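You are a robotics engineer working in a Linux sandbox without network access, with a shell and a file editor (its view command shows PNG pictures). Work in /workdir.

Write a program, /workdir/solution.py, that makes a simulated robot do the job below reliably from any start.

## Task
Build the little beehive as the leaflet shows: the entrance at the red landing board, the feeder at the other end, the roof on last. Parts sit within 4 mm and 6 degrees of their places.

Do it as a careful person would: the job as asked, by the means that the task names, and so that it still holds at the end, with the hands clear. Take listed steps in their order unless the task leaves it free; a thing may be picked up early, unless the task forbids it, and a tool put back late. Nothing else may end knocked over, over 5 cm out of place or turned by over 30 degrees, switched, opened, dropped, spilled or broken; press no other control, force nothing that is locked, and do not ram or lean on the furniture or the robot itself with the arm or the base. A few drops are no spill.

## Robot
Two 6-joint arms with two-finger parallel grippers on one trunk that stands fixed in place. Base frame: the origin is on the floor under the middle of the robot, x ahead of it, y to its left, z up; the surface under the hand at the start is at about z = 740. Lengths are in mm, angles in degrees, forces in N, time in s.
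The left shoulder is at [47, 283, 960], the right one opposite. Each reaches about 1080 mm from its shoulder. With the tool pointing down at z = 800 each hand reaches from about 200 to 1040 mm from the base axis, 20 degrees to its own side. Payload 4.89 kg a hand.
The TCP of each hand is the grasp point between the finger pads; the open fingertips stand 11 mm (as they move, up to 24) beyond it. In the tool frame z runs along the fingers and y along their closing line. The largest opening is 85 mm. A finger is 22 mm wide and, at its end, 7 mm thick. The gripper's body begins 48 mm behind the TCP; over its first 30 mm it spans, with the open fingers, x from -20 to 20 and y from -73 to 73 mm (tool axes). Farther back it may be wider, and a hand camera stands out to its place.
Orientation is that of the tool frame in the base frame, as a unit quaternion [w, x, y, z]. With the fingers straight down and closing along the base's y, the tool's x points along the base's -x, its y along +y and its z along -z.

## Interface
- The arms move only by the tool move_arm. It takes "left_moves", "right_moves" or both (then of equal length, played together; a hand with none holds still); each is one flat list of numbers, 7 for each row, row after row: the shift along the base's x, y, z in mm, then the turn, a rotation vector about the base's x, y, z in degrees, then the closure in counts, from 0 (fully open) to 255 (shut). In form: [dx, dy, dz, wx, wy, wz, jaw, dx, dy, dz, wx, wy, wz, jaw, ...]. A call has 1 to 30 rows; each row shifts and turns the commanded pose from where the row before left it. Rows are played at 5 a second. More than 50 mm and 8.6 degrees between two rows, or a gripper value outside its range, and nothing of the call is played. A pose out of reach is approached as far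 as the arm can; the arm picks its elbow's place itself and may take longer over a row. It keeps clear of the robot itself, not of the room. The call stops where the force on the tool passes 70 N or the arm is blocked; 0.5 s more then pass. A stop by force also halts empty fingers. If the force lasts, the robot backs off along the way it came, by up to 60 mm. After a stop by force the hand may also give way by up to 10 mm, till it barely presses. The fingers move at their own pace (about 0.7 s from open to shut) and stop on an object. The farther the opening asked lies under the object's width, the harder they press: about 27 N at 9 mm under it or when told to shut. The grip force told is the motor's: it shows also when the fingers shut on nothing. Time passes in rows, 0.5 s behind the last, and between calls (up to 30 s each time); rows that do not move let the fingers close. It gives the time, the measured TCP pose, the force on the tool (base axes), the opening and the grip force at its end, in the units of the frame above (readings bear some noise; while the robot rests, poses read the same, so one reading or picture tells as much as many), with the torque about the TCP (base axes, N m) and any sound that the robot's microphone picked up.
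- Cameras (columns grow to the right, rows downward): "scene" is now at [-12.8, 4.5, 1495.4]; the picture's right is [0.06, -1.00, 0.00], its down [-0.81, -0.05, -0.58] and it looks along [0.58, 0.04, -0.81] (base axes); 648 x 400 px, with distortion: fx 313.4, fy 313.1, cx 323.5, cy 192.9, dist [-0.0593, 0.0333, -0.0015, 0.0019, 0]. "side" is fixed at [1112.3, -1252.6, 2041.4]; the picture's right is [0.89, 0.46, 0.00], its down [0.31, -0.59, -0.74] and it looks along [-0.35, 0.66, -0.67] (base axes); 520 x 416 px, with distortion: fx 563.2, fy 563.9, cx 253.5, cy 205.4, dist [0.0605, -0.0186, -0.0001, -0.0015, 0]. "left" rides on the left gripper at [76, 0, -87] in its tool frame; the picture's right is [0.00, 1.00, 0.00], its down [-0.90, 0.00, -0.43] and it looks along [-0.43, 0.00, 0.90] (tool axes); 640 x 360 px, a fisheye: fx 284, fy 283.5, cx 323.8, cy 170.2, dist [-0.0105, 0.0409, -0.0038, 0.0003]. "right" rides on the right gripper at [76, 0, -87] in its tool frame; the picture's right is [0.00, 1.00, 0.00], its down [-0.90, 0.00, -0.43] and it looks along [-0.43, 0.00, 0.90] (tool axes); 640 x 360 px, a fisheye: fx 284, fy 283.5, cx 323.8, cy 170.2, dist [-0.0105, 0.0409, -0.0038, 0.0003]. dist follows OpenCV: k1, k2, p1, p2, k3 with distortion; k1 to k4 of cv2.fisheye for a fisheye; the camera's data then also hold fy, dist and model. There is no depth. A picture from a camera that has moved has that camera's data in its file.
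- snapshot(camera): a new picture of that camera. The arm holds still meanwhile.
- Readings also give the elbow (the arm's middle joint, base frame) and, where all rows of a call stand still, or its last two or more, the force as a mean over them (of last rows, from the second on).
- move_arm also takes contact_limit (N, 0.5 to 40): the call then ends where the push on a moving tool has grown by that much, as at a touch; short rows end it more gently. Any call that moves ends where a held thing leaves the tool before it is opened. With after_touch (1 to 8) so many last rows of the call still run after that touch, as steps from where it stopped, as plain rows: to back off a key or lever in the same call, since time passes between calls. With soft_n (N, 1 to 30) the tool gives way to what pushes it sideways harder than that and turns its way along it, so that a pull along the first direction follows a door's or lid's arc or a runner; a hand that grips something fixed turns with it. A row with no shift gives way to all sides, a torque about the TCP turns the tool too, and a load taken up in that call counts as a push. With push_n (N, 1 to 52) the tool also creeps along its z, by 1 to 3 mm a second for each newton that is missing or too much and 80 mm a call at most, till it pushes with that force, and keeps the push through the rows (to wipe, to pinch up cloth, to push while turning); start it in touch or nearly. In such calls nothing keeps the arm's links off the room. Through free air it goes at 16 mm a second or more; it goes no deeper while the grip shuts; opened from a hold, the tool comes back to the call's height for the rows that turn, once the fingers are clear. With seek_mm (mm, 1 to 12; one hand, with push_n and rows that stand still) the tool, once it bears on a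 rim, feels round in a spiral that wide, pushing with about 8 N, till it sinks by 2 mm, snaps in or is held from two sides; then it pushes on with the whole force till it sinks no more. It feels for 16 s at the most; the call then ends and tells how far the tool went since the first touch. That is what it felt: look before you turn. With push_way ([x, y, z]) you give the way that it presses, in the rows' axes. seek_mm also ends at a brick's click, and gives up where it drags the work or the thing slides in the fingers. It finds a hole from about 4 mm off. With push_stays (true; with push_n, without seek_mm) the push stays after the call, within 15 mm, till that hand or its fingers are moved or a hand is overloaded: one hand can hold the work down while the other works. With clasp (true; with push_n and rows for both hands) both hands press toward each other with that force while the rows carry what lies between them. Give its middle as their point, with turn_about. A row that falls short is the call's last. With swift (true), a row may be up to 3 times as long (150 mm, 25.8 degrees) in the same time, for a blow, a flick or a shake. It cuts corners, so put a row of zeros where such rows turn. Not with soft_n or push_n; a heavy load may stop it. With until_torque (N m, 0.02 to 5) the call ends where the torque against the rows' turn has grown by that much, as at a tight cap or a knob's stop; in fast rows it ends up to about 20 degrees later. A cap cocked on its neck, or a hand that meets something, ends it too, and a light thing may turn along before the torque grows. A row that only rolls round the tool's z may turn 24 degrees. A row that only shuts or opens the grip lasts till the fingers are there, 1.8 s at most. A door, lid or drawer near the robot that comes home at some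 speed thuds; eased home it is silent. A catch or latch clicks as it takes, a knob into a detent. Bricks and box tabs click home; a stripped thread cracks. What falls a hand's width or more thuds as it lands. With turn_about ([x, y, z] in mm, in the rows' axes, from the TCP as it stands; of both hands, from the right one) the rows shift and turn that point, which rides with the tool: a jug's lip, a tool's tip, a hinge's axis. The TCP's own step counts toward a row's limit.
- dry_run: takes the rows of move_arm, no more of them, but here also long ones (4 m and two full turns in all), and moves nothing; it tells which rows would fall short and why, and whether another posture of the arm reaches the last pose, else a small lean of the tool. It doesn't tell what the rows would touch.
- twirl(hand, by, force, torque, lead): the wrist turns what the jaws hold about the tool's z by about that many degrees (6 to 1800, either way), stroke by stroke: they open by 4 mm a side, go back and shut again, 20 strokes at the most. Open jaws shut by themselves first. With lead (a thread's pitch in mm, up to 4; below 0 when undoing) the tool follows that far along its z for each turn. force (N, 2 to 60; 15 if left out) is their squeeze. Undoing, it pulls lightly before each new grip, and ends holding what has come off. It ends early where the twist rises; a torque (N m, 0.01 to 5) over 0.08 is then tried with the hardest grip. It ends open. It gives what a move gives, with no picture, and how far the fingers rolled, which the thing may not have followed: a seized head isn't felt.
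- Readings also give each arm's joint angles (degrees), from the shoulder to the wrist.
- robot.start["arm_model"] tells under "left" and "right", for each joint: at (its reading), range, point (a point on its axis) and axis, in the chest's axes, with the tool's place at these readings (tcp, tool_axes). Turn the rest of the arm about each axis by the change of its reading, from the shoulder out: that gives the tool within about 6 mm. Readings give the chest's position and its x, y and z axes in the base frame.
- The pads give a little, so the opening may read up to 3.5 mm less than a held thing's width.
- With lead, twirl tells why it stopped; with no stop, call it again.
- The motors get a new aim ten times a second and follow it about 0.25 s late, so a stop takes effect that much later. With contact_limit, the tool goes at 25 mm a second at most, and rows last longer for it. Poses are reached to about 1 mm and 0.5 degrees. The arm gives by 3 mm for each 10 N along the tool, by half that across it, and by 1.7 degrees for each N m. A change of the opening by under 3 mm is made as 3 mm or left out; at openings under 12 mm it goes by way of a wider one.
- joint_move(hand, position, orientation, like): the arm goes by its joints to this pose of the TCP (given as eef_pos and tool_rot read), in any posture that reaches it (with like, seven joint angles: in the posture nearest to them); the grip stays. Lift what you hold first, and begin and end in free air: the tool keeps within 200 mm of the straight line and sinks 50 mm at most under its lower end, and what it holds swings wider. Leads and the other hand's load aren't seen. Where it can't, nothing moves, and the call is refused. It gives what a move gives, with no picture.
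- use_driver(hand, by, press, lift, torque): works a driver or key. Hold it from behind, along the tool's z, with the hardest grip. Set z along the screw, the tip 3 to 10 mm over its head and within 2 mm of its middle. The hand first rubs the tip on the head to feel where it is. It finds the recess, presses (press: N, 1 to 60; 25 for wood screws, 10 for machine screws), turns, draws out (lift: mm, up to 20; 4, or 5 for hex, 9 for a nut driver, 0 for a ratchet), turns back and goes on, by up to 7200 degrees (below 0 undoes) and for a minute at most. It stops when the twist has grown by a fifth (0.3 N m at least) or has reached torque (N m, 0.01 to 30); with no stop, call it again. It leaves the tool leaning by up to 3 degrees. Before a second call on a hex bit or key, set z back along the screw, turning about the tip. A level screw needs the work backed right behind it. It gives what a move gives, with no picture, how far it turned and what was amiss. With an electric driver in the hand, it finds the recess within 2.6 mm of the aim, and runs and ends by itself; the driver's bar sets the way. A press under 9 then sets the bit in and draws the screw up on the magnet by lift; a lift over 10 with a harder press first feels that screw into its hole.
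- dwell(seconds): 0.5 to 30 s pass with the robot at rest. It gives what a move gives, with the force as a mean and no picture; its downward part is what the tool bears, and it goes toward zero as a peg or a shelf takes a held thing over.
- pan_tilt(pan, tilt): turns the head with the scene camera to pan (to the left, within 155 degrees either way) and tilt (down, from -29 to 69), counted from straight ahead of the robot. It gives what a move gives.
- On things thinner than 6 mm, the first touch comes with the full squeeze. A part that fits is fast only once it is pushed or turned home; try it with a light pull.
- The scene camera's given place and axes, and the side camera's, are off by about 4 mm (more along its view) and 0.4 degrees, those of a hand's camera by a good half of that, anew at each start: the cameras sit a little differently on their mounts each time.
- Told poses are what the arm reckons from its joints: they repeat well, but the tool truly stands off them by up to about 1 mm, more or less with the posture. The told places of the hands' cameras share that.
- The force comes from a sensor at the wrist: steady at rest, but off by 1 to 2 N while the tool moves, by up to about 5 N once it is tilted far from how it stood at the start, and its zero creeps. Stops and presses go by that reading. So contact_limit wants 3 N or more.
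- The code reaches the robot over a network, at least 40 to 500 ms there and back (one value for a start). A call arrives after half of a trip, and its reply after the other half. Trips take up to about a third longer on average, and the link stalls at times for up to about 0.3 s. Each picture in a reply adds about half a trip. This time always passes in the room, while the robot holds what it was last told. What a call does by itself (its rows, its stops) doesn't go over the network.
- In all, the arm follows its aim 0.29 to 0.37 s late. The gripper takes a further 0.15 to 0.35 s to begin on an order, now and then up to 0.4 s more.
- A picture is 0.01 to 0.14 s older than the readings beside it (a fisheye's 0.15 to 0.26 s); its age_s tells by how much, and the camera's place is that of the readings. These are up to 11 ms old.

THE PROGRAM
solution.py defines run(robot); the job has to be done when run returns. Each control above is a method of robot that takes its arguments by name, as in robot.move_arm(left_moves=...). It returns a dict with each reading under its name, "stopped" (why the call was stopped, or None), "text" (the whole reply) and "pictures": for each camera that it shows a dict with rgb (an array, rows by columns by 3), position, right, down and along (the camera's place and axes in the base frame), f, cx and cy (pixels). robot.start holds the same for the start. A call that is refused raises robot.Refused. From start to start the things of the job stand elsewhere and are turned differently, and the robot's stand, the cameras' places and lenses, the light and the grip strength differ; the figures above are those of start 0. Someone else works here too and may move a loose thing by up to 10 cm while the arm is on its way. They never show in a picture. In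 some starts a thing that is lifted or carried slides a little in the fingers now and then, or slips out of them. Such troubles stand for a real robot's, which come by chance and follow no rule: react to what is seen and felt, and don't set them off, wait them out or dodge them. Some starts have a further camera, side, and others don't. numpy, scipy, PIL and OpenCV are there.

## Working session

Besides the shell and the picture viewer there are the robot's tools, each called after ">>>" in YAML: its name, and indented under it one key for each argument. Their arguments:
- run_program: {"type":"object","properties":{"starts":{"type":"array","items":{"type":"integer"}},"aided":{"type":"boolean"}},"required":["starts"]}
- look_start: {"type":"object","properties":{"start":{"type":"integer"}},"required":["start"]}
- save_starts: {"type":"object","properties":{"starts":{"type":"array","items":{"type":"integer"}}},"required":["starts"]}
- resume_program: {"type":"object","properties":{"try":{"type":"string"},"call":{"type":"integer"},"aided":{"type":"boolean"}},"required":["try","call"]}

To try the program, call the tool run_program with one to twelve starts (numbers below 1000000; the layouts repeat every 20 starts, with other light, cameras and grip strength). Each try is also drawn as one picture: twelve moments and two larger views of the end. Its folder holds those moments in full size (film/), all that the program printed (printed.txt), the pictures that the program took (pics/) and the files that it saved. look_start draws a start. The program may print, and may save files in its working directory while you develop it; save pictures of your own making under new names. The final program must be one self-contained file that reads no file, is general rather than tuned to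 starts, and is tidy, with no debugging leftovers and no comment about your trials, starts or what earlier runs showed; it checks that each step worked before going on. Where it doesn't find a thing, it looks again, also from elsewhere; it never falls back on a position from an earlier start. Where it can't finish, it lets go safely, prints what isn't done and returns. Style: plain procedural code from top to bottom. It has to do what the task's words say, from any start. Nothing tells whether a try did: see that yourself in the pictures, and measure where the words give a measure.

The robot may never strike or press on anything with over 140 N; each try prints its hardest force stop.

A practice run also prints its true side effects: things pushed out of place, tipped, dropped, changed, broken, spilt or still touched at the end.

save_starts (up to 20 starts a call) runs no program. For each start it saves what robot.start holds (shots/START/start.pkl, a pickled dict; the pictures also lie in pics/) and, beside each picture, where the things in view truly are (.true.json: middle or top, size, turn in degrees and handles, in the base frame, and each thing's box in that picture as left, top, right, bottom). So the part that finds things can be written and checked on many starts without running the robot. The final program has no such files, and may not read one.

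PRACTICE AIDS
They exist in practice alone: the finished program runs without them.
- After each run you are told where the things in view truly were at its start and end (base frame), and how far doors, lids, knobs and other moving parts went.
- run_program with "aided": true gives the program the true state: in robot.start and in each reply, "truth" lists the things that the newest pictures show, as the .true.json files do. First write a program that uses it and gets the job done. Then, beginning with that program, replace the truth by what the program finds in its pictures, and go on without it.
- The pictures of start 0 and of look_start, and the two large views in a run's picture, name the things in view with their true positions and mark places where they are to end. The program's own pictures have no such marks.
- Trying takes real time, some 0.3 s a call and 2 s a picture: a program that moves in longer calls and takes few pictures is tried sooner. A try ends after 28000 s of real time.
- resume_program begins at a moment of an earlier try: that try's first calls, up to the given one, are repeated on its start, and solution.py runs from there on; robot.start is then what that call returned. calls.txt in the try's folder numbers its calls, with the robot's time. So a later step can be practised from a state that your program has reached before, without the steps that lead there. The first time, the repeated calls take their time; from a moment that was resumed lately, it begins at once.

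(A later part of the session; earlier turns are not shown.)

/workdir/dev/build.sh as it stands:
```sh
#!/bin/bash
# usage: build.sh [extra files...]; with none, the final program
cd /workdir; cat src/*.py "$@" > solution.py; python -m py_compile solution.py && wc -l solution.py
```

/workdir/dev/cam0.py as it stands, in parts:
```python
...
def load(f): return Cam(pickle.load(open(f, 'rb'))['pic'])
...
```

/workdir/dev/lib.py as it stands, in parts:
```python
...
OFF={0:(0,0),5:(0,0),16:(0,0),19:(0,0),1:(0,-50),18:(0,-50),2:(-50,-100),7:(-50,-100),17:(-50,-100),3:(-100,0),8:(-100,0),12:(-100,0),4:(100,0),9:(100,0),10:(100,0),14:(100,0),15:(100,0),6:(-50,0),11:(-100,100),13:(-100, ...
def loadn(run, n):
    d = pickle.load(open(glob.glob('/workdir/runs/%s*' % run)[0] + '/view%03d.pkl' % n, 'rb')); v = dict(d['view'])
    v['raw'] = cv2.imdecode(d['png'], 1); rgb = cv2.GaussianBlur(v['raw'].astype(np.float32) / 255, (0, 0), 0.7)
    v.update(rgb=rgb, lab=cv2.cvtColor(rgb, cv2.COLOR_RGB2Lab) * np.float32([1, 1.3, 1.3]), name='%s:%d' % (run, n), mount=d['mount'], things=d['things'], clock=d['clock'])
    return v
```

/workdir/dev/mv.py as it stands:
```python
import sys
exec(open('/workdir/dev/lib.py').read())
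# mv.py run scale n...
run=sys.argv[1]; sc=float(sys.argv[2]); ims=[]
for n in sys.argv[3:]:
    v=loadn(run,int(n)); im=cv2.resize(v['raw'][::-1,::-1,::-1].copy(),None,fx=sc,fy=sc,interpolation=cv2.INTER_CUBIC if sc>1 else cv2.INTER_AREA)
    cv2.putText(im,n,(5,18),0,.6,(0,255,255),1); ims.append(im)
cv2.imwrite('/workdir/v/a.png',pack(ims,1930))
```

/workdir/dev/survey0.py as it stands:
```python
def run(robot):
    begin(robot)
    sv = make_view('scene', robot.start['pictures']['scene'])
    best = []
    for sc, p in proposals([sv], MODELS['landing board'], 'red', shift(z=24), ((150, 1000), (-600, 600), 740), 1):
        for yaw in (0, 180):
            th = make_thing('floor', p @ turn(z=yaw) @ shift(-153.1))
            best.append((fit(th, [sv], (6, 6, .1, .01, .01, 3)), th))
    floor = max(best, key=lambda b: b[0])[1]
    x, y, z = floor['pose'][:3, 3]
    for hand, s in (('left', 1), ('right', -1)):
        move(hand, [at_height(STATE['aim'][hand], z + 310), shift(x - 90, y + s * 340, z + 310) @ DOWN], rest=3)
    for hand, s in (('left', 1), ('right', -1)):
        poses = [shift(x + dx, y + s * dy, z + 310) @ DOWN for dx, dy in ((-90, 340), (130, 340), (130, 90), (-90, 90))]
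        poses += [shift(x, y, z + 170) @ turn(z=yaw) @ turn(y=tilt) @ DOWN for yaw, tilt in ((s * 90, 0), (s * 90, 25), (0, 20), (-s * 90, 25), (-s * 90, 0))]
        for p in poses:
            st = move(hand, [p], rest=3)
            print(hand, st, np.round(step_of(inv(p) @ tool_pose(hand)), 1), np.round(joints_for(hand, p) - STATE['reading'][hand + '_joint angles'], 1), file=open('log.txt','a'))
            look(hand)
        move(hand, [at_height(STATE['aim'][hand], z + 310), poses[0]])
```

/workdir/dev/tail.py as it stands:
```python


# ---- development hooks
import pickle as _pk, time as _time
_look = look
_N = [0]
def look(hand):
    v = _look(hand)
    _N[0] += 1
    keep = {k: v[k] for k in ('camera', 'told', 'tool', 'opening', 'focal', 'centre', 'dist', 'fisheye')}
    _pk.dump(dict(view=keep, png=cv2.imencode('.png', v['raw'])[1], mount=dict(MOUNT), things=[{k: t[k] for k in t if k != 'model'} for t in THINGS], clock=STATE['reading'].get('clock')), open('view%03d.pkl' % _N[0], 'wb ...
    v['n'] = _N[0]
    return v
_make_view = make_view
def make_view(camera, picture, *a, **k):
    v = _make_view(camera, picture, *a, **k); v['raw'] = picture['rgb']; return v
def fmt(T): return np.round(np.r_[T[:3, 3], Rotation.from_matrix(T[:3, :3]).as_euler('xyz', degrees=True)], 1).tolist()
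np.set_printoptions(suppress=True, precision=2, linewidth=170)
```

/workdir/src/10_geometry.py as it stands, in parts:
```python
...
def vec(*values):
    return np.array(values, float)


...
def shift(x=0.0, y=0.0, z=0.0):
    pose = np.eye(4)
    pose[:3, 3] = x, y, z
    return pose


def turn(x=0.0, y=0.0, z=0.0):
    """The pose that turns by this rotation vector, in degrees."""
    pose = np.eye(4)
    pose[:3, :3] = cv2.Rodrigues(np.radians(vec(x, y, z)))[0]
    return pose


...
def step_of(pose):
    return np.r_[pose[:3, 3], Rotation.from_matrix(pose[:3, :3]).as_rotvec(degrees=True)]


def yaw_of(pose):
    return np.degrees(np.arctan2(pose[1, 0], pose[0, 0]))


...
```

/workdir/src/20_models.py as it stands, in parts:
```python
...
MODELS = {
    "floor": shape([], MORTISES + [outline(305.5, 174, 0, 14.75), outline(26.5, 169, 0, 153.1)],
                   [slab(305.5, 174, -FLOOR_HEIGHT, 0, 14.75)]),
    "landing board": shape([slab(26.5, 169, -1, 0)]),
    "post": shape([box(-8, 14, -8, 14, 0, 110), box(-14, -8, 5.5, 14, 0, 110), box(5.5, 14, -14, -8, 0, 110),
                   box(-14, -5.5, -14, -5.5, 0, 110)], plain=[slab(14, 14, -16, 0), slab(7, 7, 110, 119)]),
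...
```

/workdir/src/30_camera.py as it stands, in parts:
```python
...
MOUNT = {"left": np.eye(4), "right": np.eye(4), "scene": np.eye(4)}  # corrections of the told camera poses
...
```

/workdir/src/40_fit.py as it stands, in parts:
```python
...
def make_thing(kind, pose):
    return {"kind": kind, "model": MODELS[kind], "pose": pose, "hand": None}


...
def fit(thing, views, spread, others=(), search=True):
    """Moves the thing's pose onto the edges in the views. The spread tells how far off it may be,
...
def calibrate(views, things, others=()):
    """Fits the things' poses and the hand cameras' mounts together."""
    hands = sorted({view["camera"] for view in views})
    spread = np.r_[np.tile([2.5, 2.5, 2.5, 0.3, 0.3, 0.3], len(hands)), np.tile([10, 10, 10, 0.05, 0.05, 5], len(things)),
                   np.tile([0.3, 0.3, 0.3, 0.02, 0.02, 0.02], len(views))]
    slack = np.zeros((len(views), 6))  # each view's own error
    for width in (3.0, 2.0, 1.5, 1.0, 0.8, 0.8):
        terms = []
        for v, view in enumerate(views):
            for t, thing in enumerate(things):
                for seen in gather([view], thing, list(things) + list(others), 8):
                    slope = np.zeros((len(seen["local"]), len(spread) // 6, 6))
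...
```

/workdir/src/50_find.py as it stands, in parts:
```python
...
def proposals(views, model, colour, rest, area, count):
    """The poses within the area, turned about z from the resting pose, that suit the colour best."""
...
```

View /workdir/v/a.png

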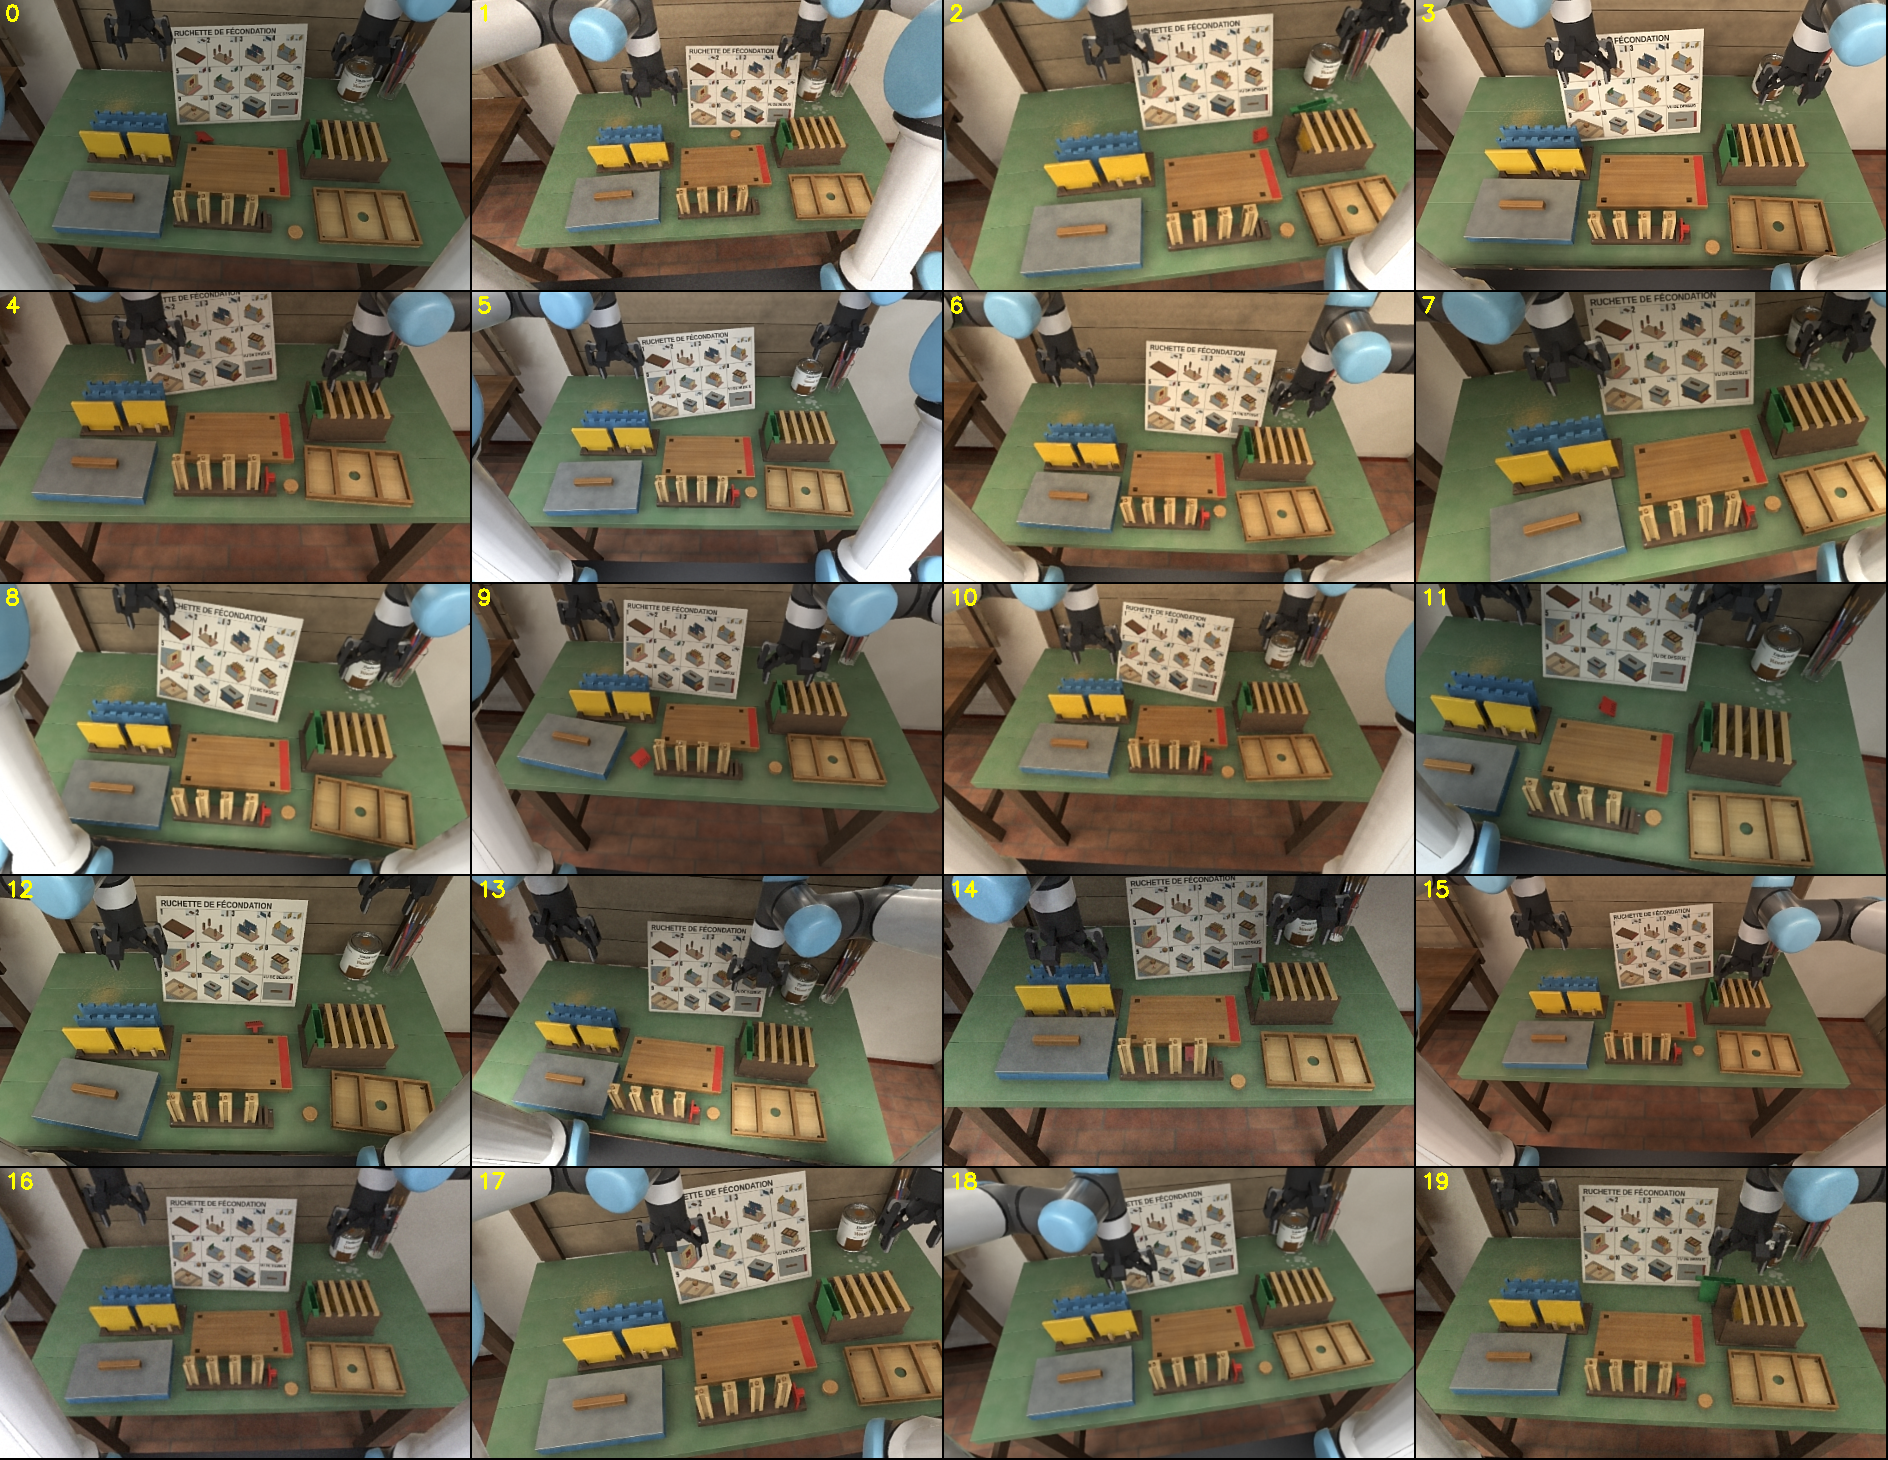

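```bash
cd /workdir; sed -i "s|glob.glob('/workdir/runs/%s\*' % run)\[0\] + '/view%03d.pkl' % n|'/workdir/runs/%s/view%03d.pkl' % (run, n)|" dev/lib.py; python dev/mv.py 007_start1 1 1 2 3 4 5 6 7 8 9 10 11 12
```

```text
(no output)
```

View /workdir/v/a.png

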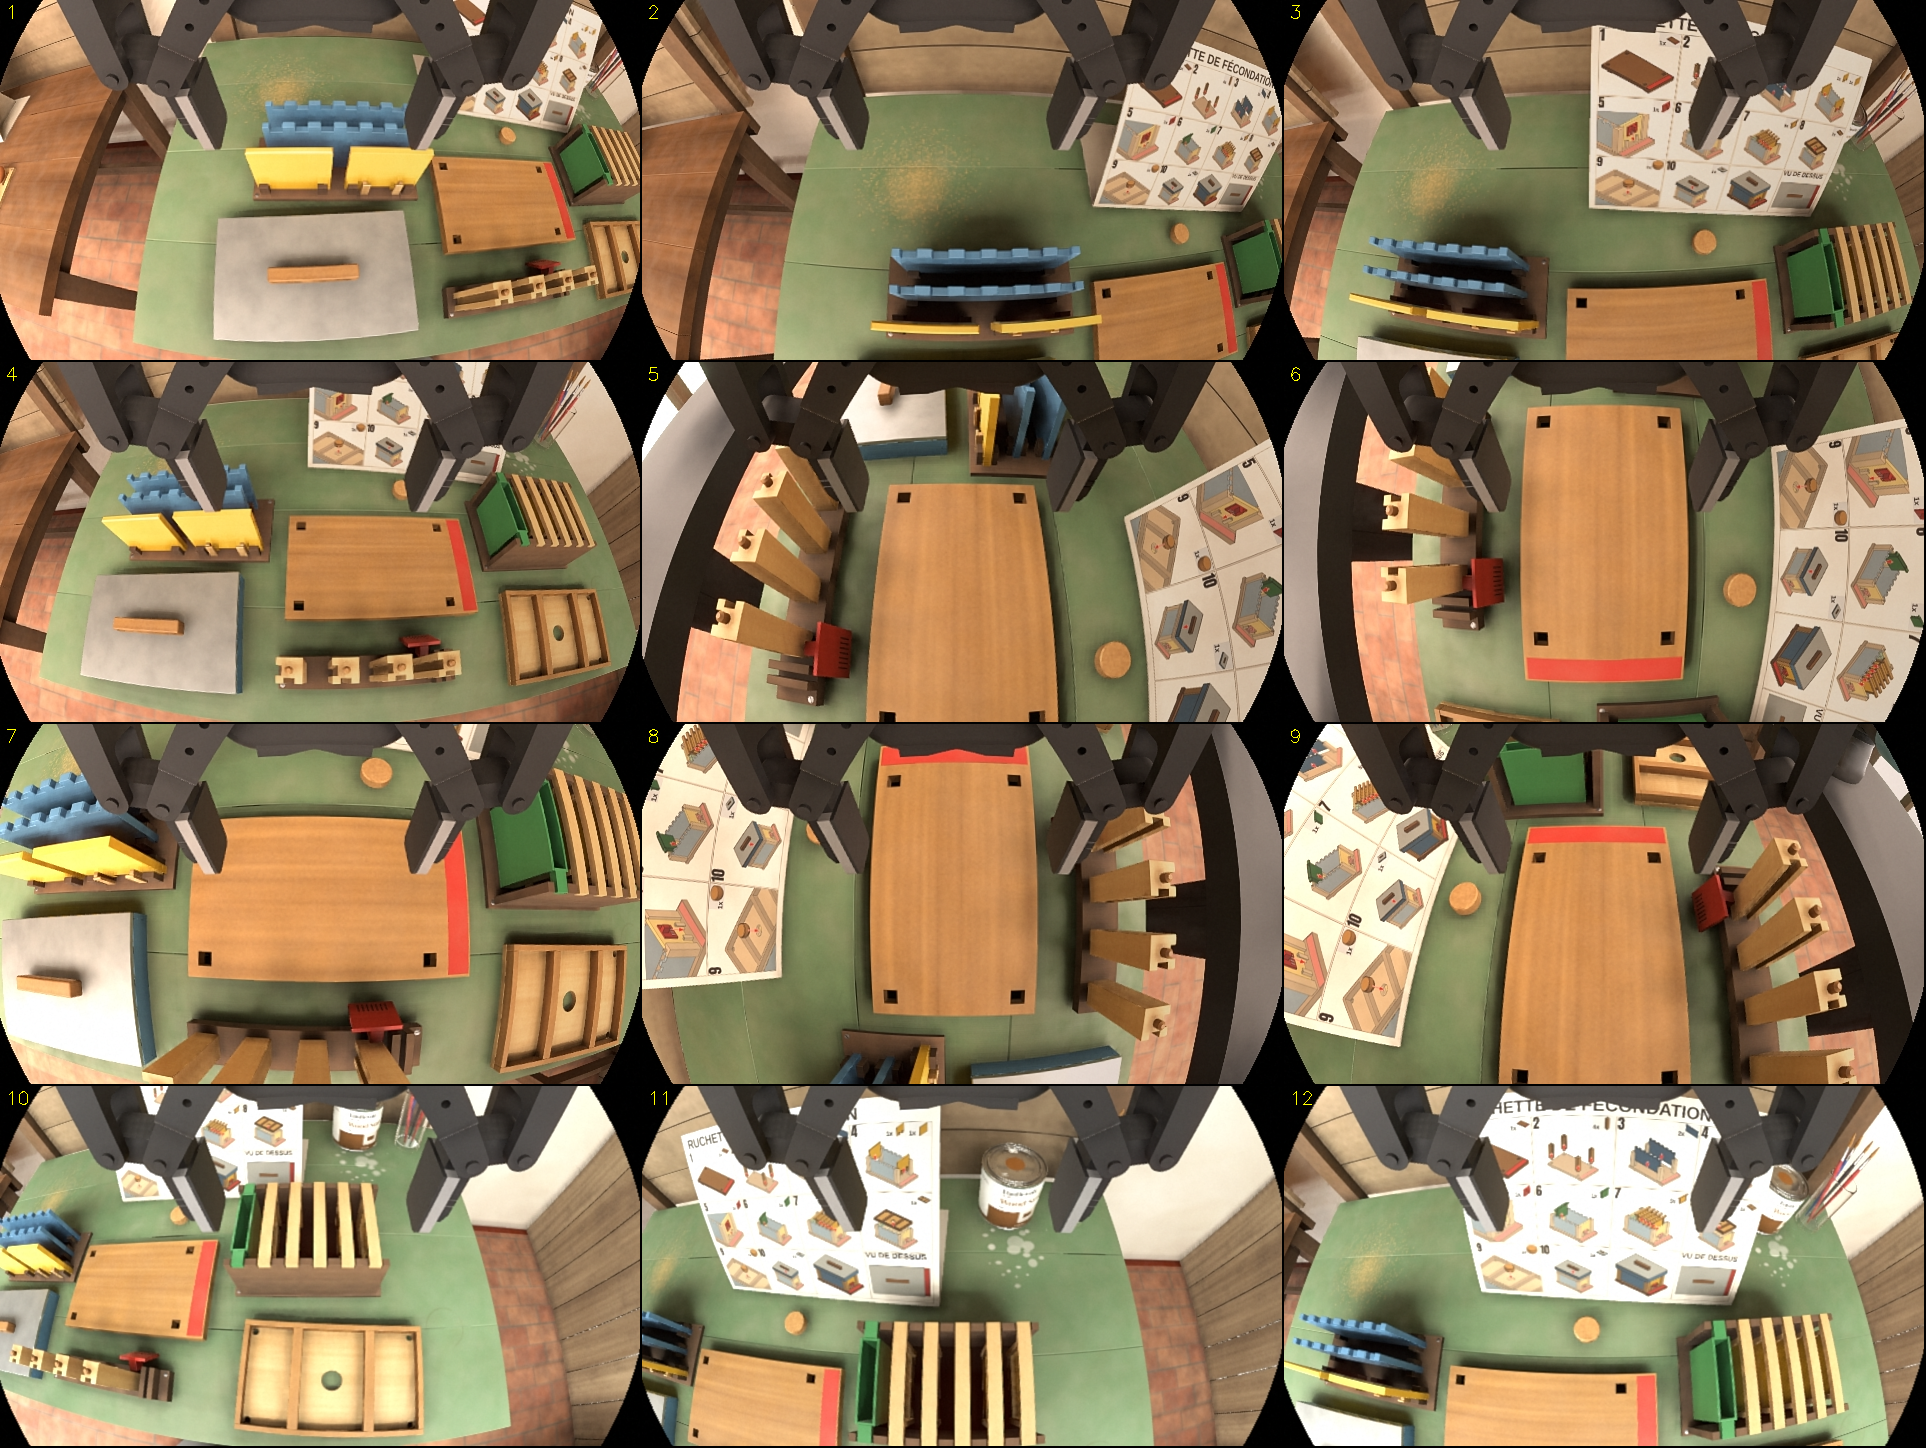

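```bash
cd /workdir; sed -i 's/((-90, 340), (130, 340), (130, 90), (-90, 90))/((-110, 340), (70, 340), (70, 100), (-110, 100))/; s/shift(x - 90, y + s \* 340/shift(x - 110, y + s * 340/' dev/survey0.py; dev/build.sh dev/tail.py dev/survey0.py
```

```text
740 solution.py
```

>>> run_program:
  starts: [0,9,11,12,19,8,7]
  aided: true

```text
start 0: the program ran to its end; ended at 73 s after 40 calls; force stops 0; side effects: none; picture: runs/008_start0/film.png
truly, at the start (base frame, mm): grooved post middle [370.0, 130.0, 810.0], turned -90.0 degrees; grooved post middle [370.0, 72.0, 810.0], turned -90.0 degrees; grooved post middle [370.0, 14.0, 810.0], turned -90.0 degrees; grooved post middle [370.0, -44.0, 810.0], turned -90.0 degrees; notched side wall middle [652.0, 318.0, 803.0], turned -90.0 degrees; notched side wall middle [610.0, 318.0, 803.0], turned -90.0 degrees; plain end wall middle [568.0, 388.0, 803.0], turned -90.0 degrees; entrance wall middle [563.0, 248.0, 803.0], turned -90.0 degrees; entrance slide middle [662.0, 104.0, 747.0], turned -134.0 degrees; syrup feeder middle [602.0, -225.0, 799.0], turned -90.0 degrees; comb frame middle [602.0, -261.0, 800.0], turned -90.0 degrees; comb frame middle [602.0, -297.0, 800.0], turned -90.0 degrees; comb frame middle [602.0, -333.0, 800.0], turned -90.0 degrees; comb frame middle [602.0, -369.0, 800.0], turned -90.0 degrees; comb frame middle [602.0, -405.0, 800.0], turned -90.0 degrees; crown board middle [406.0, -357.0, 752.0], turned -89.0 degrees
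truly, at the end (base frame, mm): grooved post middle [370.0, 130.0, 810.0], turned -90.0 degrees; grooved post middle [370.0, 72.0, 810.0], turned -90.0 degrees; grooved post middle [370.0, 14.0, 810.0], turned -90.0 degrees; grooved post middle [370.0, -44.0, 810.0], turned -90.0 degrees; notched side wall middle [652.0, 318.0, 803.0], turned -90.0 degrees; notched side wall middle [610.0, 318.0, 803.0], turned -90.0 degrees; plain end wall middle [568.0, 388.0, 803.0], turned -90.0 degrees; entrance wall middle [563.0, 248.0, 803.0], turned -90.0 degrees; entrance slide middle [662.0, 104.0, 747.0], turned -134.0 degrees; syrup feeder middle [602.0, -225.0, 799.0], turned -90.0 degrees; comb frame middle [602.0, -261.0, 800.0], turned -90.0 degrees; comb frame middle [602.0, -297.0, 800.0], turned -90.0 degrees; comb frame middle [602.0, -333.0, 800.0], turned -90.0 degrees; comb frame middle [602.0, -369.0, 800.0], turned -90.0 degrees; comb frame middle [602.0, -405.0, 800.0], turned -90.0 degrees; crown board middle [406.0, -357.0, 752.0], turned -89.0 degrees

start 9: the program ran to its end; ended at 72 s after 40 calls; force stops 0; side effects: none; picture: runs/008_start9/film.png
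truly, at the start (base frame, mm): grooved post middle [470.0, 130.0, 810.0], turned -90.0 degrees; grooved post middle [470.0, 72.0, 810.0], turned -90.0 degrees; grooved post middle [470.0, 14.0, 810.0], turned -90.0 degrees; grooved post middle [470.0, -44.0, 810.0], turned -90.0 degrees; notched side wall middle [752.0, 318.0, 803.0], turned -90.0 degrees; notched side wall middle [710.0, 318.0, 803.0], turned -90.0 degrees; plain end wall middle [668.0, 388.0, 803.0], turned -90.0 degrees; entrance wall middle [663.0, 248.0, 803.0], turned -90.0 degrees; entrance slide middle [499.0, 203.0, 747.0], turned 143.0 degrees; syrup feeder middle [702.0, -225.0, 799.0], turned -90.0 degrees; comb frame middle [702.0, -261.0, 800.0], turned -90.0 degrees; comb frame middle [702.0, -297.0, 800.0], turned -90.0 degrees; comb frame middle [702.0, -333.0, 800.0], turned -90.0 degrees; comb frame middle [702.0, -369.0, 800.0], turned -90.0 degrees; comb frame middle [702.0, -405.0, 800.0], turned -90.0 degrees; crown board middle [531.0, -383.0, 752.0], turned -91.0 degrees
truly, at the end (base frame, mm): grooved post middle [470.0, 130.0, 810.0], turned -90.0 degrees; grooved post middle [470.0, 72.0, 810.0], turned -90.0 degrees; grooved post middle [470.0, 14.0, 810.0], turned -90.0 degrees; grooved post middle [470.0, -44.0, 810.0], turned -90.0 degrees; notched side wall middle [752.0, 318.0, 803.0], turned -90.0 degrees; notched side wall middle [710.0, 318.0, 803.0], turned -90.0 degrees; plain end wall middle [668.0, 388.0, 803.0], turned -90.0 degrees; entrance wall middle [663.0, 248.0, 803.0], turned -90.0 degrees; entrance slide middle [499.0, 203.0, 747.0], turned 143.0 degrees; syrup feeder middle [702.0, -225.0, 799.0], turned -90.0 degrees; comb frame middle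 [702.0, -261.0, 800.0], turned -90.0 degrees; comb frame middle [702.0, -297.0, 800.0], turned -90.0 degrees; comb frame middle [702.0, -333.0, 800.0], turned -90.0 degrees; comb frame middle [702.0, -369.0, 800.0], turned -90.0 degrees; comb frame middle [702.0, -405.0, 800.0], turned -90.0 degrees; crown board middle [531.0, -383.0, 752.0], turned -91.0 degrees

start 11: the program ran to its end; ended at 79 s after 40 calls; force stops 0; side effects: none; picture: runs/008_start11/film.png
truly, at the start (base frame, mm): grooved post middle [270.0, 230.0, 810.0], turned -90.0 degrees; grooved post middle [270.0, 172.0, 810.0], turned -90.0 degrees; grooved post middle [270.0, 114.0, 810.0], turned -90.0 degrees; grooved post middle [270.0, 56.0, 810.0], turned -90.0 degrees; notched side wall middle [552.0, 418.0, 803.0], turned -90.0 degrees; notched side wall middle [510.0, 418.0, 803.0], turned -90.0 degrees; plain end wall middle [468.0, 488.0, 803.0], turned -90.0 degrees; entrance wall middle [463.0, 348.0, 803.0], turned -90.0 degrees; entrance slide middle [591.0, 128.0, 747.0], turned -178.0 degrees; syrup feeder middle [502.0, -125.0, 799.0], turned -90.0 degrees; comb frame middle [502.0, -161.0, 800.0], turned -90.0 degrees; comb frame middle [502.0, -197.0, 800.0], turned -90.0 degrees; comb frame middle [502.0, -233.0, 800.0], turned -90.0 degrees; comb frame middle [502.0, -269.0, 800.0], turned -90.0 degrees; comb frame middle [502.0, -305.0, 800.0], turned -90.0 degrees; crown board middle [300.0, -245.0, 752.0], turned -84.0 degrees
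truly, at the end (base frame, mm): grooved post middle [270.0, 230.0, 810.0], turned -90.0 degrees; grooved post middle [270.0, 172.0, 810.0], turned -90.0 degrees; grooved post middle [270.0, 114.0, 810.0], turned -90.0 degrees; grooved post middle [270.0, 56.0, 810.0], turned -90.0 degrees; notched side wall middle [552.0, 418.0, 803.0], turned -90.0 degrees; notched side wall middle [510.0, 418.0, 803.0], turned -90.0 degrees; plain end wall middle [468.0, 488.0, 803.0], turned -90.0 degrees; entrance wall middle [463.0, 348.0, 803.0], turned -90.0 degrees; entrance slide middle [591.0, 128.0, 747.0], turned -178.0 degrees; syrup feeder middle [502.0, -125.0, 799.0], turned -90.0 degrees; comb frame middle [502.0, -161.0, 800.0], turned -90.0 degrees; comb frame middle [502.0, -197.0, 800.0], turned -90.0 degrees; comb frame middle [502.0, -233.0, 800.0], turned -90.0 degrees; comb frame middle [502.0, -269.0, 800.0], turned -90.0 degrees; comb frame middle [502.0, -305.0, 800.0], turned -90.0 degrees; crown board middle [300.0, -245.0, 752.0], turned -84.0 degrees

start 12: the program ran to its end; ended at 78 s after 40 calls; force stops 0; side effects: none; picture: runs/008_start12/film.png
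truly, at the start (base frame, mm): grooved post middle [270.0, 130.0, 810.0], turned -90.0 degrees; grooved post middle [270.0, 72.0, 810.0], turned -90.0 degrees; grooved post middle [270.0, 14.0, 810.0], turned -90.0 degrees; grooved post middle [270.0, -44.0, 810.0], turned -90.0 degrees; notched side wall middle [552.0, 318.0, 803.0], turned -90.0 degrees; notched side wall middle [510.0, 318.0, 803.0], turned -90.0 degrees; plain end wall middle [468.0, 388.0, 803.0], turned -90.0 degrees; entrance wall middle [463.0, 248.0, 803.0], turned -90.0 degrees; entrance slide middle [566.0, -63.0, 747.0], turned -82.0 degrees; syrup feeder middle [502.0, -225.0, 799.0], turned -90.0 degrees; comb frame middle [502.0, -261.0, 800.0], turned -90.0 degrees; comb frame middle [502.0, -297.0, 800.0], turned -90.0 degrees; comb frame middle [502.0, -333.0, 800.0], turned -90.0 degrees; comb frame middle [502.0, -369.0, 800.0], turned -90.0 degrees; comb frame middle [502.0, -405.0, 800.0], turned -90.0 degrees; crown board middle [312.0, -391.0, 752.0], turned -97.0 degrees
truly, at the end (base frame, mm): grooved post middle [270.0, 130.0, 810.0], turned -90.0 degrees; grooved post middle [270.0, 72.0, 810.0], turned -90.0 degrees; grooved post middle [270.0, 14.0, 810.0], turned -90.0 degrees; grooved post middle [270.0, -44.0, 810.0], turned -90.0 degrees; notched side wall middle [552.0, 318.0, 803.0], turned -90.0 degrees; notched side wall middle [510.0, 318.0, 803.0], turned -90.0 degrees; plain end wall middle [468.0, 388.0, 803.0], turned -90.0 degrees; entrance wall middle [463.0, 248.0, 803.0], turned -90.0 degrees; entrance slide middle [566.0, -63.0, 747.0], turned -82.0 degrees; syrup feeder middle [502.0, -225.0, 799.0], turned -90.0 degrees; comb frame middle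 [502.0, -261.0, 800.0], turned -90.0 degrees; comb frame middle [502.0, -297.0, 800.0], turned -90.0 degrees; comb frame middle [502.0, -333.0, 800.0], turned -90.0 degrees; comb frame middle [502.0, -369.0, 800.0], turned -90.0 degrees; comb frame middle [502.0, -405.0, 800.0], turned -90.0 degrees; crown board middle [312.0, -391.0, 752.0], turned -97.0 degrees

start 19: the program ran to its end; ended at 84 s after 40 calls; force stops 0; side effects: none; picture: runs/008_start19/film.png
truly, at the start (base frame, mm): grooved post middle [370.0, 130.0, 810.0], turned -90.0 degrees; grooved post middle [370.0, 72.0, 810.0], turned -90.0 degrees; grooved post middle [370.0, 14.0, 810.0], turned -90.0 degrees; grooved post middle [370.0, -44.0, 810.0], turned -90.0 degrees; notched side wall middle [652.0, 318.0, 803.0], turned -90.0 degrees; notched side wall middle [610.0, 318.0, 803.0], turned -90.0 degrees; plain end wall middle [568.0, 388.0, 803.0], turned -90.0 degrees; entrance wall middle [563.0, 248.0, 803.0], turned -90.0 degrees; entrance slide middle [370.0, -86.0, 781.0], turned 0.0 degrees; syrup feeder middle [706.0, -208.0, 787.0], turned 175.0 degrees; comb frame middle [602.0, -261.0, 800.0], turned -90.0 degrees; comb frame middle [602.0, -297.0, 800.0], turned -90.0 degrees; comb frame middle [602.0, -333.0, 800.0], turned -90.0 degrees; comb frame middle [602.0, -369.0, 800.0], turned -90.0 degrees; comb frame middle [602.0, -405.0, 800.0], turned -90.0 degrees; crown board middle [415.0, -355.0, 752.0], turned -91.0 degrees
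truly, at the end (base frame, mm): grooved post middle [370.0, 130.0, 810.0], turned -90.0 degrees; grooved post middle [370.0, 72.0, 810.0], turned -90.0 degrees; grooved post middle [370.0, 14.0, 810.0], turned -90.0 degrees; grooved post middle [370.0, -44.0, 810.0], turned -90.0 degrees; notched side wall middle [652.0, 318.0, 803.0], turned -90.0 degrees; notched side wall middle [610.0, 318.0, 803.0], turned -90.0 degrees; plain end wall middle [568.0, 388.0, 803.0], turned -90.0 degrees; entrance wall middle [563.0, 248.0, 803.0], turned -90.0 degrees; entrance slide middle [370.0, -86.0, 781.0], turned 0.0 degrees; syrup feeder middle [706.0, -208.0, 787.0], turned 175.0 degrees; comb frame middle [602.0, -261.0, 800.0], turned -90.0 degrees; comb frame middle [602.0, -297.0, 800.0], turned -90.0 degrees; comb frame middle [602.0, -333.0, 800.0], turned -90.0 degrees; comb frame middle [602.0, -369.0, 800.0], turned -90.0 degrees; comb frame middle [602.0, -405.0, 800.0], turned -90.0 degrees; crown board middle [415.0, -355.0, 752.0], turned -91.0 degrees

start 8: the program ran to its end; ended at 83 s after 40 calls; force stops 0; side effects: none; picture: runs/008_start8/film.png
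truly, at the start (base frame, mm): grooved post middle [270.0, 130.0, 810.0], turned -90.0 degrees; grooved post middle [270.0, 72.0, 810.0], turned -90.0 degrees; grooved post middle [270.0, 14.0, 810.0], turned -90.0 degrees; grooved post middle [270.0, -44.0, 810.0], turned -90.0 degrees; notched side wall middle [552.0, 318.0, 803.0], turned -90.0 degrees; notched side wall middle [510.0, 318.0, 803.0], turned -90.0 degrees; plain end wall middle [468.0, 388.0, 803.0], turned -90.0 degrees; entrance wall middle [463.0, 248.0, 803.0], turned -90.0 degrees; entrance slide middle [270.0, -86.0, 781.0], turned 0.0 degrees; syrup feeder middle [502.0, -225.0, 799.0], turned -90.0 degrees; comb frame middle [502.0, -261.0, 800.0], turned -90.0 degrees; comb frame middle [502.0, -297.0, 800.0], turned -90.0 degrees; comb frame middle [502.0, -333.0, 800.0], turned -90.0 degrees; comb frame middle [502.0, -369.0, 800.0], turned -90.0 degrees; comb frame middle [502.0, -405.0, 800.0], turned -90.0 degrees; crown board middle [310.0, -351.0, 752.0], turned -98.0 degrees
truly, at the end (base frame, mm): grooved post middle [270.0, 130.0, 810.0], turned -90.0 degrees; grooved post middle [270.0, 72.0, 810.0], turned -90.0 degrees; grooved post middle [270.0, 14.0, 810.0], turned -90.0 degrees; grooved post middle [270.0, -44.0, 810.0], turned -90.0 degrees; notched side wall middle [552.0, 318.0, 803.0], turned -90.0 degrees; notched side wall middle [510.0, 318.0, 803.0], turned -90.0 degrees; plain end wall middle [468.0, 388.0, 803.0], turned -90.0 degrees; entrance wall middle [463.0, 248.0, 803.0], turned -90.0 degrees; entrance slide middle [270.0, -86.0, 781.0], turned 0.0 degrees; syrup feeder middle [502.0, -225.0, 799.0], turned -90.0 degrees; comb frame middle [502.0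, -261.0, 800.0], turned -90.0 degrees; comb frame middle [502.0, -297.0, 800.0], turned -90.0 degrees; comb frame middle [502.0, -333.0, 800.0], turned -90.0 degrees; comb frame middle [502.0, -369.0, 800.0], turned -90.0 degrees; comb frame middle [502.0, -405.0, 800.0], turned -90.0 degrees; crown board middle [310.0, -351.0, 752.0], turned -98.0 degrees

start 7: the program ran to its end; ended at 77 s after 40 calls; force stops 0; side effects: none; picture: runs/008_start7/film.png
truly, at the start (base frame, mm): grooved post middle [320.0, 30.0, 810.0], turned -90.0 degrees; grooved post middle [320.0, -28.0, 810.0], turned -90.0 degrees; grooved post middle [320.0, -86.0, 810.0], turned -90.0 degrees; grooved post middle [320.0, -144.0, 810.0], turned -90.0 degrees; notched side wall middle [602.0, 218.0, 803.0], turned -90.0 degrees; notched side wall middle [560.0, 218.0, 803.0], turned -90.0 degrees; plain end wall middle [518.0, 288.0, 803.0], turned -90.0 degrees; entrance wall middle [513.0, 148.0, 803.0], turned -90.0 degrees; entrance slide middle [320.0, -186.0, 781.0], turned 0.0 degrees; syrup feeder middle [552.0, -325.0, 799.0], turned -90.0 degrees; comb frame middle [552.0, -361.0, 800.0], turned -90.0 degrees; comb frame middle [552.0, -397.0, 800.0], turned -90.0 degrees; comb frame middle [552.0, -433.0, 800.0], turned -90.0 degrees; comb frame middle [552.0, -469.0, 800.0], turned -90.0 degrees; comb frame middle [552.0, -505.0, 800.0], turned -90.0 degrees; crown board middle [346.0, -427.0, 752.0], turned -87.0 degrees
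truly, at the end (base frame, mm): grooved post middle [320.0, 30.0, 810.0], turned -90.0 degrees; grooved post middle [320.0, -28.0, 810.0], turned -90.0 degrees; grooved post middle [320.0, -86.0, 810.0], turned -90.0 degrees; grooved post middle [320.0, -144.0, 810.0], turned -90.0 degrees; notched side wall middle [602.0, 218.0, 803.0], turned -90.0 degrees; notched side wall middle [560.0, 218.0, 803.0], turned -90.0 degrees; plain end wall middle [518.0, 288.0, 803.0], turned -90.0 degrees; entrance wall middle [513.0, 148.0, 803.0], turned -90.0 degrees; entrance slide middle [320.0, -186.0, 781.0], turned 0.0 degrees; syrup feeder middle [552.0, -325.0, 799.0], turned -90.0 degrees; comb frame middle [552.0, -361.0, 800.0], turned -90.0 degrees; comb frame middle [552.0, -397.0, 800.0], turned -90.0 degrees; comb frame middle [552.0, -433.0, 800.0], turned -90.0 degrees; comb frame middle [552.0, -469.0, 800.0], turned -90.0 degrees; comb frame middle [552.0, -505.0, 800.0], turned -90.0 degrees; crown board middle [346.0, -427.0, 752.0], turned -87.0 degrees
```

```bash
cd /workdir; cat > dev/t9.py <<'E'
exec(open('/workdir/dev/lib.py').read())
import time
RUNS=['007_start1','007_start14','007_start2']+['008_start%d'%s for s in (0,9,11,12,19,8,7)]
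cal={}
for run in RUNS:
    s=int(run.split('start')[1]); vs=[loadn(run,n) for n in range(1,19)]
    for c in MOUNT: MOUNT[c]=np.eye(4)
    out=[]; t=time.time(); floors={}
    for h,hv in (('left',vs[:9]),('right',vs[9:])):
        fl=make_thing('floor',shift(535+OFF[s][0]+8,10+OFF[s][1]-8,766)@turn(z=-89.5))
        fit(fl,hv[:4],(10,10,3,.01,.01,1))
        res=[]
        for sub in ([3,5,6,7],[3,4,5,6,7],range(9)):
            MOUNT[h]=np.eye(4); f2=dict(fl)
            sl=calibrate([hv[i] for i in sub],[f2]); 
            res.append((step_of(MOUNT[h]),f2['pose'][:3,3]-vec(535+OFF[s][0],10+OFF[s][1],764),yaw_of(f2['pose'])+90))
        floors[h]=f2['pose']
        print(s,h[0],res[-1][0],res[-1][1],'%.2f'%res[-1][2],'|',(res[0][0]-res[-1][0])[:3],res[0][1]-res[-1][1],'|',(res[1][0]-res[-1][0])[:3], '%.2f'%fit(f2,hv[4:],(.1,.1,.1,.01,.01,.01),search=False))
    cal[run]=(dict(MOUNT),floors)
pickle.dump(cal,open('dev/cal.pkl','wb')); print(time.time()-t)
E
python dev/t9.py
```

```text
1 l [-0.3   0.19 -4.38 -0.19  0.21 -0.07] [-0.15  0.44 -0.86] 0.02 | [0.44 0.47 2.16] [ 0.12  0.   -2.11] | [0.16 0.06 0.39] 0.78
1 r [ 0.85 -0.52 -1.54  0.04 -0.16 -0.21] [-0.37 -0.29 -0.85] 0.04 | [-0.3   0.66  0.64] [ 0.02  0.11 -0.68] | [-0.44  0.28  0.33] 0.77
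14 l [ 1.73  1.89 -0.2  -0.1   0.07  0.02] [ 0.1   0.13 -0.5 ] 0.04 | [0.02 0.44 1.3 ] [ 0.09 -0.03 -1.22] | [0.04 0.11 0.35] 0.70
14 r [ 2.9   0.03 -4.89 -0.13 -0.08  0.31] [-0.46 -1.24 -0.91] -0.03 | [-1.    0.67  3.01] [ 0.2   0.16 -2.92] | [-0.7   0.14  0.82] 0.72
2 l [-0.52 -1.17 -2.34  0.22  0.27  0.23] [ 0.2   0.22 -0.48] 0.03 | [0.11 0.42 0.91] [ 0.05 -0.03 -0.94] | [ 0.03 -0.03  0.19] 0.76
2 r [ 3.22  0.22  4.24  0.08  0.14 -0.13] [ 0.38 -0.2   0.36] -0.06 | [ 0.36  0.11 -0.58] [-0.03  0.15  0.64] | [-0.13  0.07  0.07] 0.76
0 l [ 0.98  0.84 -1.64 -0.22  0.19 -0.17] [ 0.47  0.33 -0.68] 0.03 | [0.46 0.38 2.11] [-0.04 -0.21 -2.04] | [ 0.31 -0.    0.71] 0.65
0 r [ 2.15  0.33  0.93 -0.18  0.13  0.04] [-0.14 -0.46 -0.63] -0.05 | [-0.08  0.74  0.44] [ 0.02  0.14 -0.52] | [-0.27  0.4   0.33] 0.67
9 l [ 0.17 -0.49 -0.52 -0.24  0.27 -0.16] [-0.46  0.23 -1.15] 0.01 | [0.26 0.22 0.96] [-0.09  0.05 -1.14] | [ 0.34 -0.05  0.7 ] 0.65
9 r [ 1.21  1.62 -0.99  0.   -0.09 -0.25] [-0.45  0.44 -1.54] 0.10 | [-0.    0.78  0.42] [-0.04  0.2  -0.34] | [-0.41  0.3   0.44] 0.68
11 l [-0.    1.06  2.84 -0.06  0.08 -0.39] [0.66 0.24 0.2 ] 0.11 | [-0.05  0.19  1.01] [ 0.04 -0.05 -0.98] | [-0.29 -0.11  0.17] 0.72
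11 r [ 2.08 -0.44  1.11 -0.17 -0.2   0.11] [ 0.03  0.03 -0.42] -0.04 | [-0.29  0.85  0.84] [ 0.01  0.18 -0.88] | [-0.53  0.36  0.26] 0.72
12 l [ 0.87  0.49  2.    0.29 -0.04  0.06] [ 0.32 -0.33 -0.56] 0.02 | [-0.04  0.38  0.37] [ 0.06 -0.   -0.36] | [0.12 0.18 0.39] 0.72
12 r [ 1.92  0.25 -1.8  -0.01  0.12 -0.22] [ 0.44 -0.48 -0.72] 0.03 | [0.04 0.76 0.76] [ 0.09  0.19 -0.86] | [-0.08  0.16  0.09] 0.65
19 l [ 0.53  1.25  0.15 -0.21 -0.04  0.21] [-0.67 -0.72 -0.45] 0.02 | [-0.06  0.3   0.19] [ 0.04  0.   -0.13] | [0.03 0.26 0.28] 0.75
19 r [ 0.8  -0.38  2.48  0.03  0.04 -0.13] [-0.9   0.3  -0.17] 0.01 | [ 0.29  0.27 -0.15] [0.07 0.08 0.11] | [ 0.11  0.14 -0.37] 0.74
8 l [ 0.4   0.91 -1.07 -0.13 -0.04  0.02] [-0.12 -0.28 -0.25] 0.07 | [-0.11  0.4   1.11] [ 0.04 -0.01 -1.08] | [-0.13 -0.02  0.34] 0.77
8 r [ 2.19  0.77  3.58 -0.11  0.1  -0.21] [-0.45  0.15  0.54] -0.02 | [ 0.38  0.43 -1.09] [-0.01  0.19  1.12] | [-0.18  0.38  0.03] 0.77
7 l [ 1.51  1.28  0.53 -0.05 -0.04 -0.72] [0.82 0.99 0.27] 0.13 | [0.22 0.49 1.63] [-0.02 -0.14 -1.61] | [0.13 0.07 0.54] 0.74
7 r [ 2.44  1.81  0.43 -0.12  0.    0.14] [ 0.25 -0.24 -0.36] 0.03 | [-0.15  0.04  0.56] [-0.02  0.15 -0.58] | [-0.24 -0.15  0.21] 0.74
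0.9323976039886475
```

```bash
cd /workdir; sed -i 's/np.tile(\[2.5, 2.5, 2.5, 0.3, 0.3, 0.3\], len(hands))/np.tile([5, 5, 5, 0.5, 0.5, 0.5], len(hands))/' src/40_fit.py; python dev/t9.py | awk '{print}' | cut -c1-75 | head -8; cat > dev/t10.py <<'E'
exec(open('/workdir/dev/lib.py').read())
import time
cal=pickle.load(open('dev/cal.pkl','rb'))
KINDS=[('post','wood',shift(z=18),7),('side wall','blue',shift(z=8),3),('plain wall','yellow',shift(z=8),3),('frame','wood',shift(z=14),7),('feeder','green',shift(z=12),2),('feeder','green',shift(z=0),2),
 ('crown board','wood',shift(),3),('roof','grey',shift(),2),('cork','wood',shift(),3),('slide','red',shift(z=18),3),('slide','red',shift(z=1.9)@turn(x=56.6),3)]
for run in sys.argv[1:]:
    s=int(run.split('start')[1]); vs=[loadn(run,n) for n in range(1,19)]
    MOUNT.update(cal[run][0]); fl=cal[run][1]['left']; x,y,z=fl[:3,3]
    print(run)
    for kind,col,rest,n in KINDS:
        t=time.time()
        pr=proposals([vs[i] for i in (0,1,2,3,5,7,9,10,11,12,14,16)],MODELS[kind],col,rest,((x-260,x+330),(y-580,y+580),z-24),n)
        print(' ',kind,'%.1fs'%(time.time()-t),' '.join('%.2f(%.0f,%.0f,%.0f)'%(sc,*(p[:2,3]-OFF[s]),yaw_of(p)) for sc,p in pr))
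E
python dev/t10.py 007_start1 008_start19 008_start9
```

```text
1 l [-0.34  0.19 -4.67 -0.2   0.22 -0.08] [-0.15  0.45 -0.58] 0.03 | [0.46 
1 r [ 0.89 -0.51 -1.62  0.04 -0.16 -0.21] [-0.37 -0.3  -0.78] 0.04 | [-0.07
14 l [ 1.74  1.91 -0.23 -0.1   0.07  0.02] [ 0.1   0.14 -0.47] 0.04 | [0.24
14 r [ 3.01 -0.   -5.25 -0.15 -0.1   0.32] [-0.46 -1.23 -0.57] -0.05 | [-0.
2 l [-0.55 -1.14 -2.45  0.22  0.27  0.23] [ 0.19  0.23 -0.38] 0.03 | [0.07 
2 r [ 3.24  0.21  4.5   0.09  0.13 -0.14] [ 0.39 -0.2   0.11] -0.06 | [ 0.4
0 l [ 0.98  0.85 -1.79 -0.22  0.19 -0.18] [ 0.48  0.33 -0.53] 0.04 | [0.58 
0 r [ 2.17  0.3   0.96 -0.19  0.13  0.04] [-0.14 -0.46 -0.66] -0.05 | [0.11
007_start1
  post 1.7s 0.53(302,-320,81) 0.52(812,-150,92) 0.47(307,448,138) 0.46(807,-247,104) 0.45(637,-262,-175) 0.45(300,248,161) 0.44(500,290,-72)
  side wall 0.5s 0.41(650,315,91) 0.41(610,315,91) 0.29(650,435,88)
  plain wall 0.2s 0.26(570,265,-87) 0.18(520,315,-96) 0.13(525,240,85)
  frame 0.6s 0.58(300,-335,-90) 0.51(300,440,-90) 0.49(410,305,92) 0.47(300,-230,-90) 0.47(665,-350,89) 0.45(300,-505,89) 0.43(510,280,-87)
  feeder 0.3s 0.33(600,-220,0) 0.15(610,-175,128)
  feeder 0.1s 0.27(605,-235,0) 0.17(605,-185,135)
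  crown board 1.4s 0.57(395,-350,-93) 0.56(550,0,-88) 0.42(285,-55,-162)
  roof 0.9s 0.39(415,355,94) 0.30(780,-190,89)
  cork 0.9s 0.70(690,-60,57) 0.51(422,405,-7) 0.47(277,-410,0)
  slide 0.2s 0.24(407,-45,-116) 0.19(482,-130,176) 0.16(587,-130,-175)
  slide 0.3s 0.59(425,-45,-75) 0.56(480,-165,-168) 0.52(595,-165,-179)
008_start19
  post 1.2s 0.47(839,-26,-83) 0.46(302,-523,115) 0.45(294,-498,-83) 0.45(277,-171,92) 0.45(384,-553,-129) 0.44(297,-288,81) 0.44(304,-468,127)
  side wall 0.4s 0.40(649,314,91) 0.32(609,314,91) 0.27(609,434,86)
  plain wall 0.2s 0.52(564,389,89) 0.42(564,249,89) 0.37(564,319,89)
  frame 0.6s 0.69(599,-296,-179) 0.68(599,-401,177) 0.66(599,-331,-179) 0.62(599,-366,-179) 0.60(599,-261,-179) 0.56(294,-511,-94) 0.54(414,329,92)
  feeder 0.3s 0.35(694,-201,85) 0.16(669,-241,-116)
  feeder 0.1s 0.46(699,-206,85) 0.23(679,-286,-112)
  crown board 1.4s 0.73(414,-351,90) 0.56(549,-1,-88) 0.38(284,129,-17)
  roof 1.0s 0.71(424,369,92) 0.37(859,-151,160)
  cork 0.7s 0.84(339,-151,-86) 0.49(429,417,171) 0.45(277,-318,171)
  slide 0.3s 0.31(369,-76,10) 0.18(782,-168,-28) 0.18(582,-131,176)
  slide 0.3s 0.56(474,-166,-179) 0.53(594,-166,-179) 0.44(544,-166,-179)
008_start9
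  post 1.5s 0.60(860,-55,0) 0.51(862,70,-106) 0.48(770,65,-95) 0.46(370,130,-95) 0.46(765,-32,138) 0.44(370,15,-95) 0.44(370,-42,-95)
  side wall 0.5s 0.38(650,315,91) 0.34(610,315,91) 0.27(655,435,80)
  plain wall 0.3s 0.38(565,250,-87) 0.33(565,385,89) 0.23(565,180,-96)
  frame 0.6s 0.49(665,-355,89) 0.44(600,-405,-179) 0.43(600,-260,-179) 0.42(605,-295,-179) 0.42(600,-370,-179) 0.41(600,-335,-179) 0.39(420,385,-94)
  feeder 0.3s 0.31(600,-220,0) 0.15(585,-195,151)
  feeder 0.1s 0.23(605,-235,0) 0.19(615,-170,120)
  crown board 1.4s 0.74(430,-380,90) 0.55(550,0,-88) 0.35(655,-435,0)
  roof 1.0s 0.45(425,415,82) 0.23(855,320,75)
  cork 0.9s 0.64(387,-200,0) 0.49(432,395,-7) 0.42(442,473,0)
  slide 0.2s 0.23(402,178,49) 0.17(477,-125,-136) 0.16(582,-130,176)
  slide 0.4s 0.73(385,185,142) 0.56(480,-170,-174) 0.54(595,-165,-179)
```

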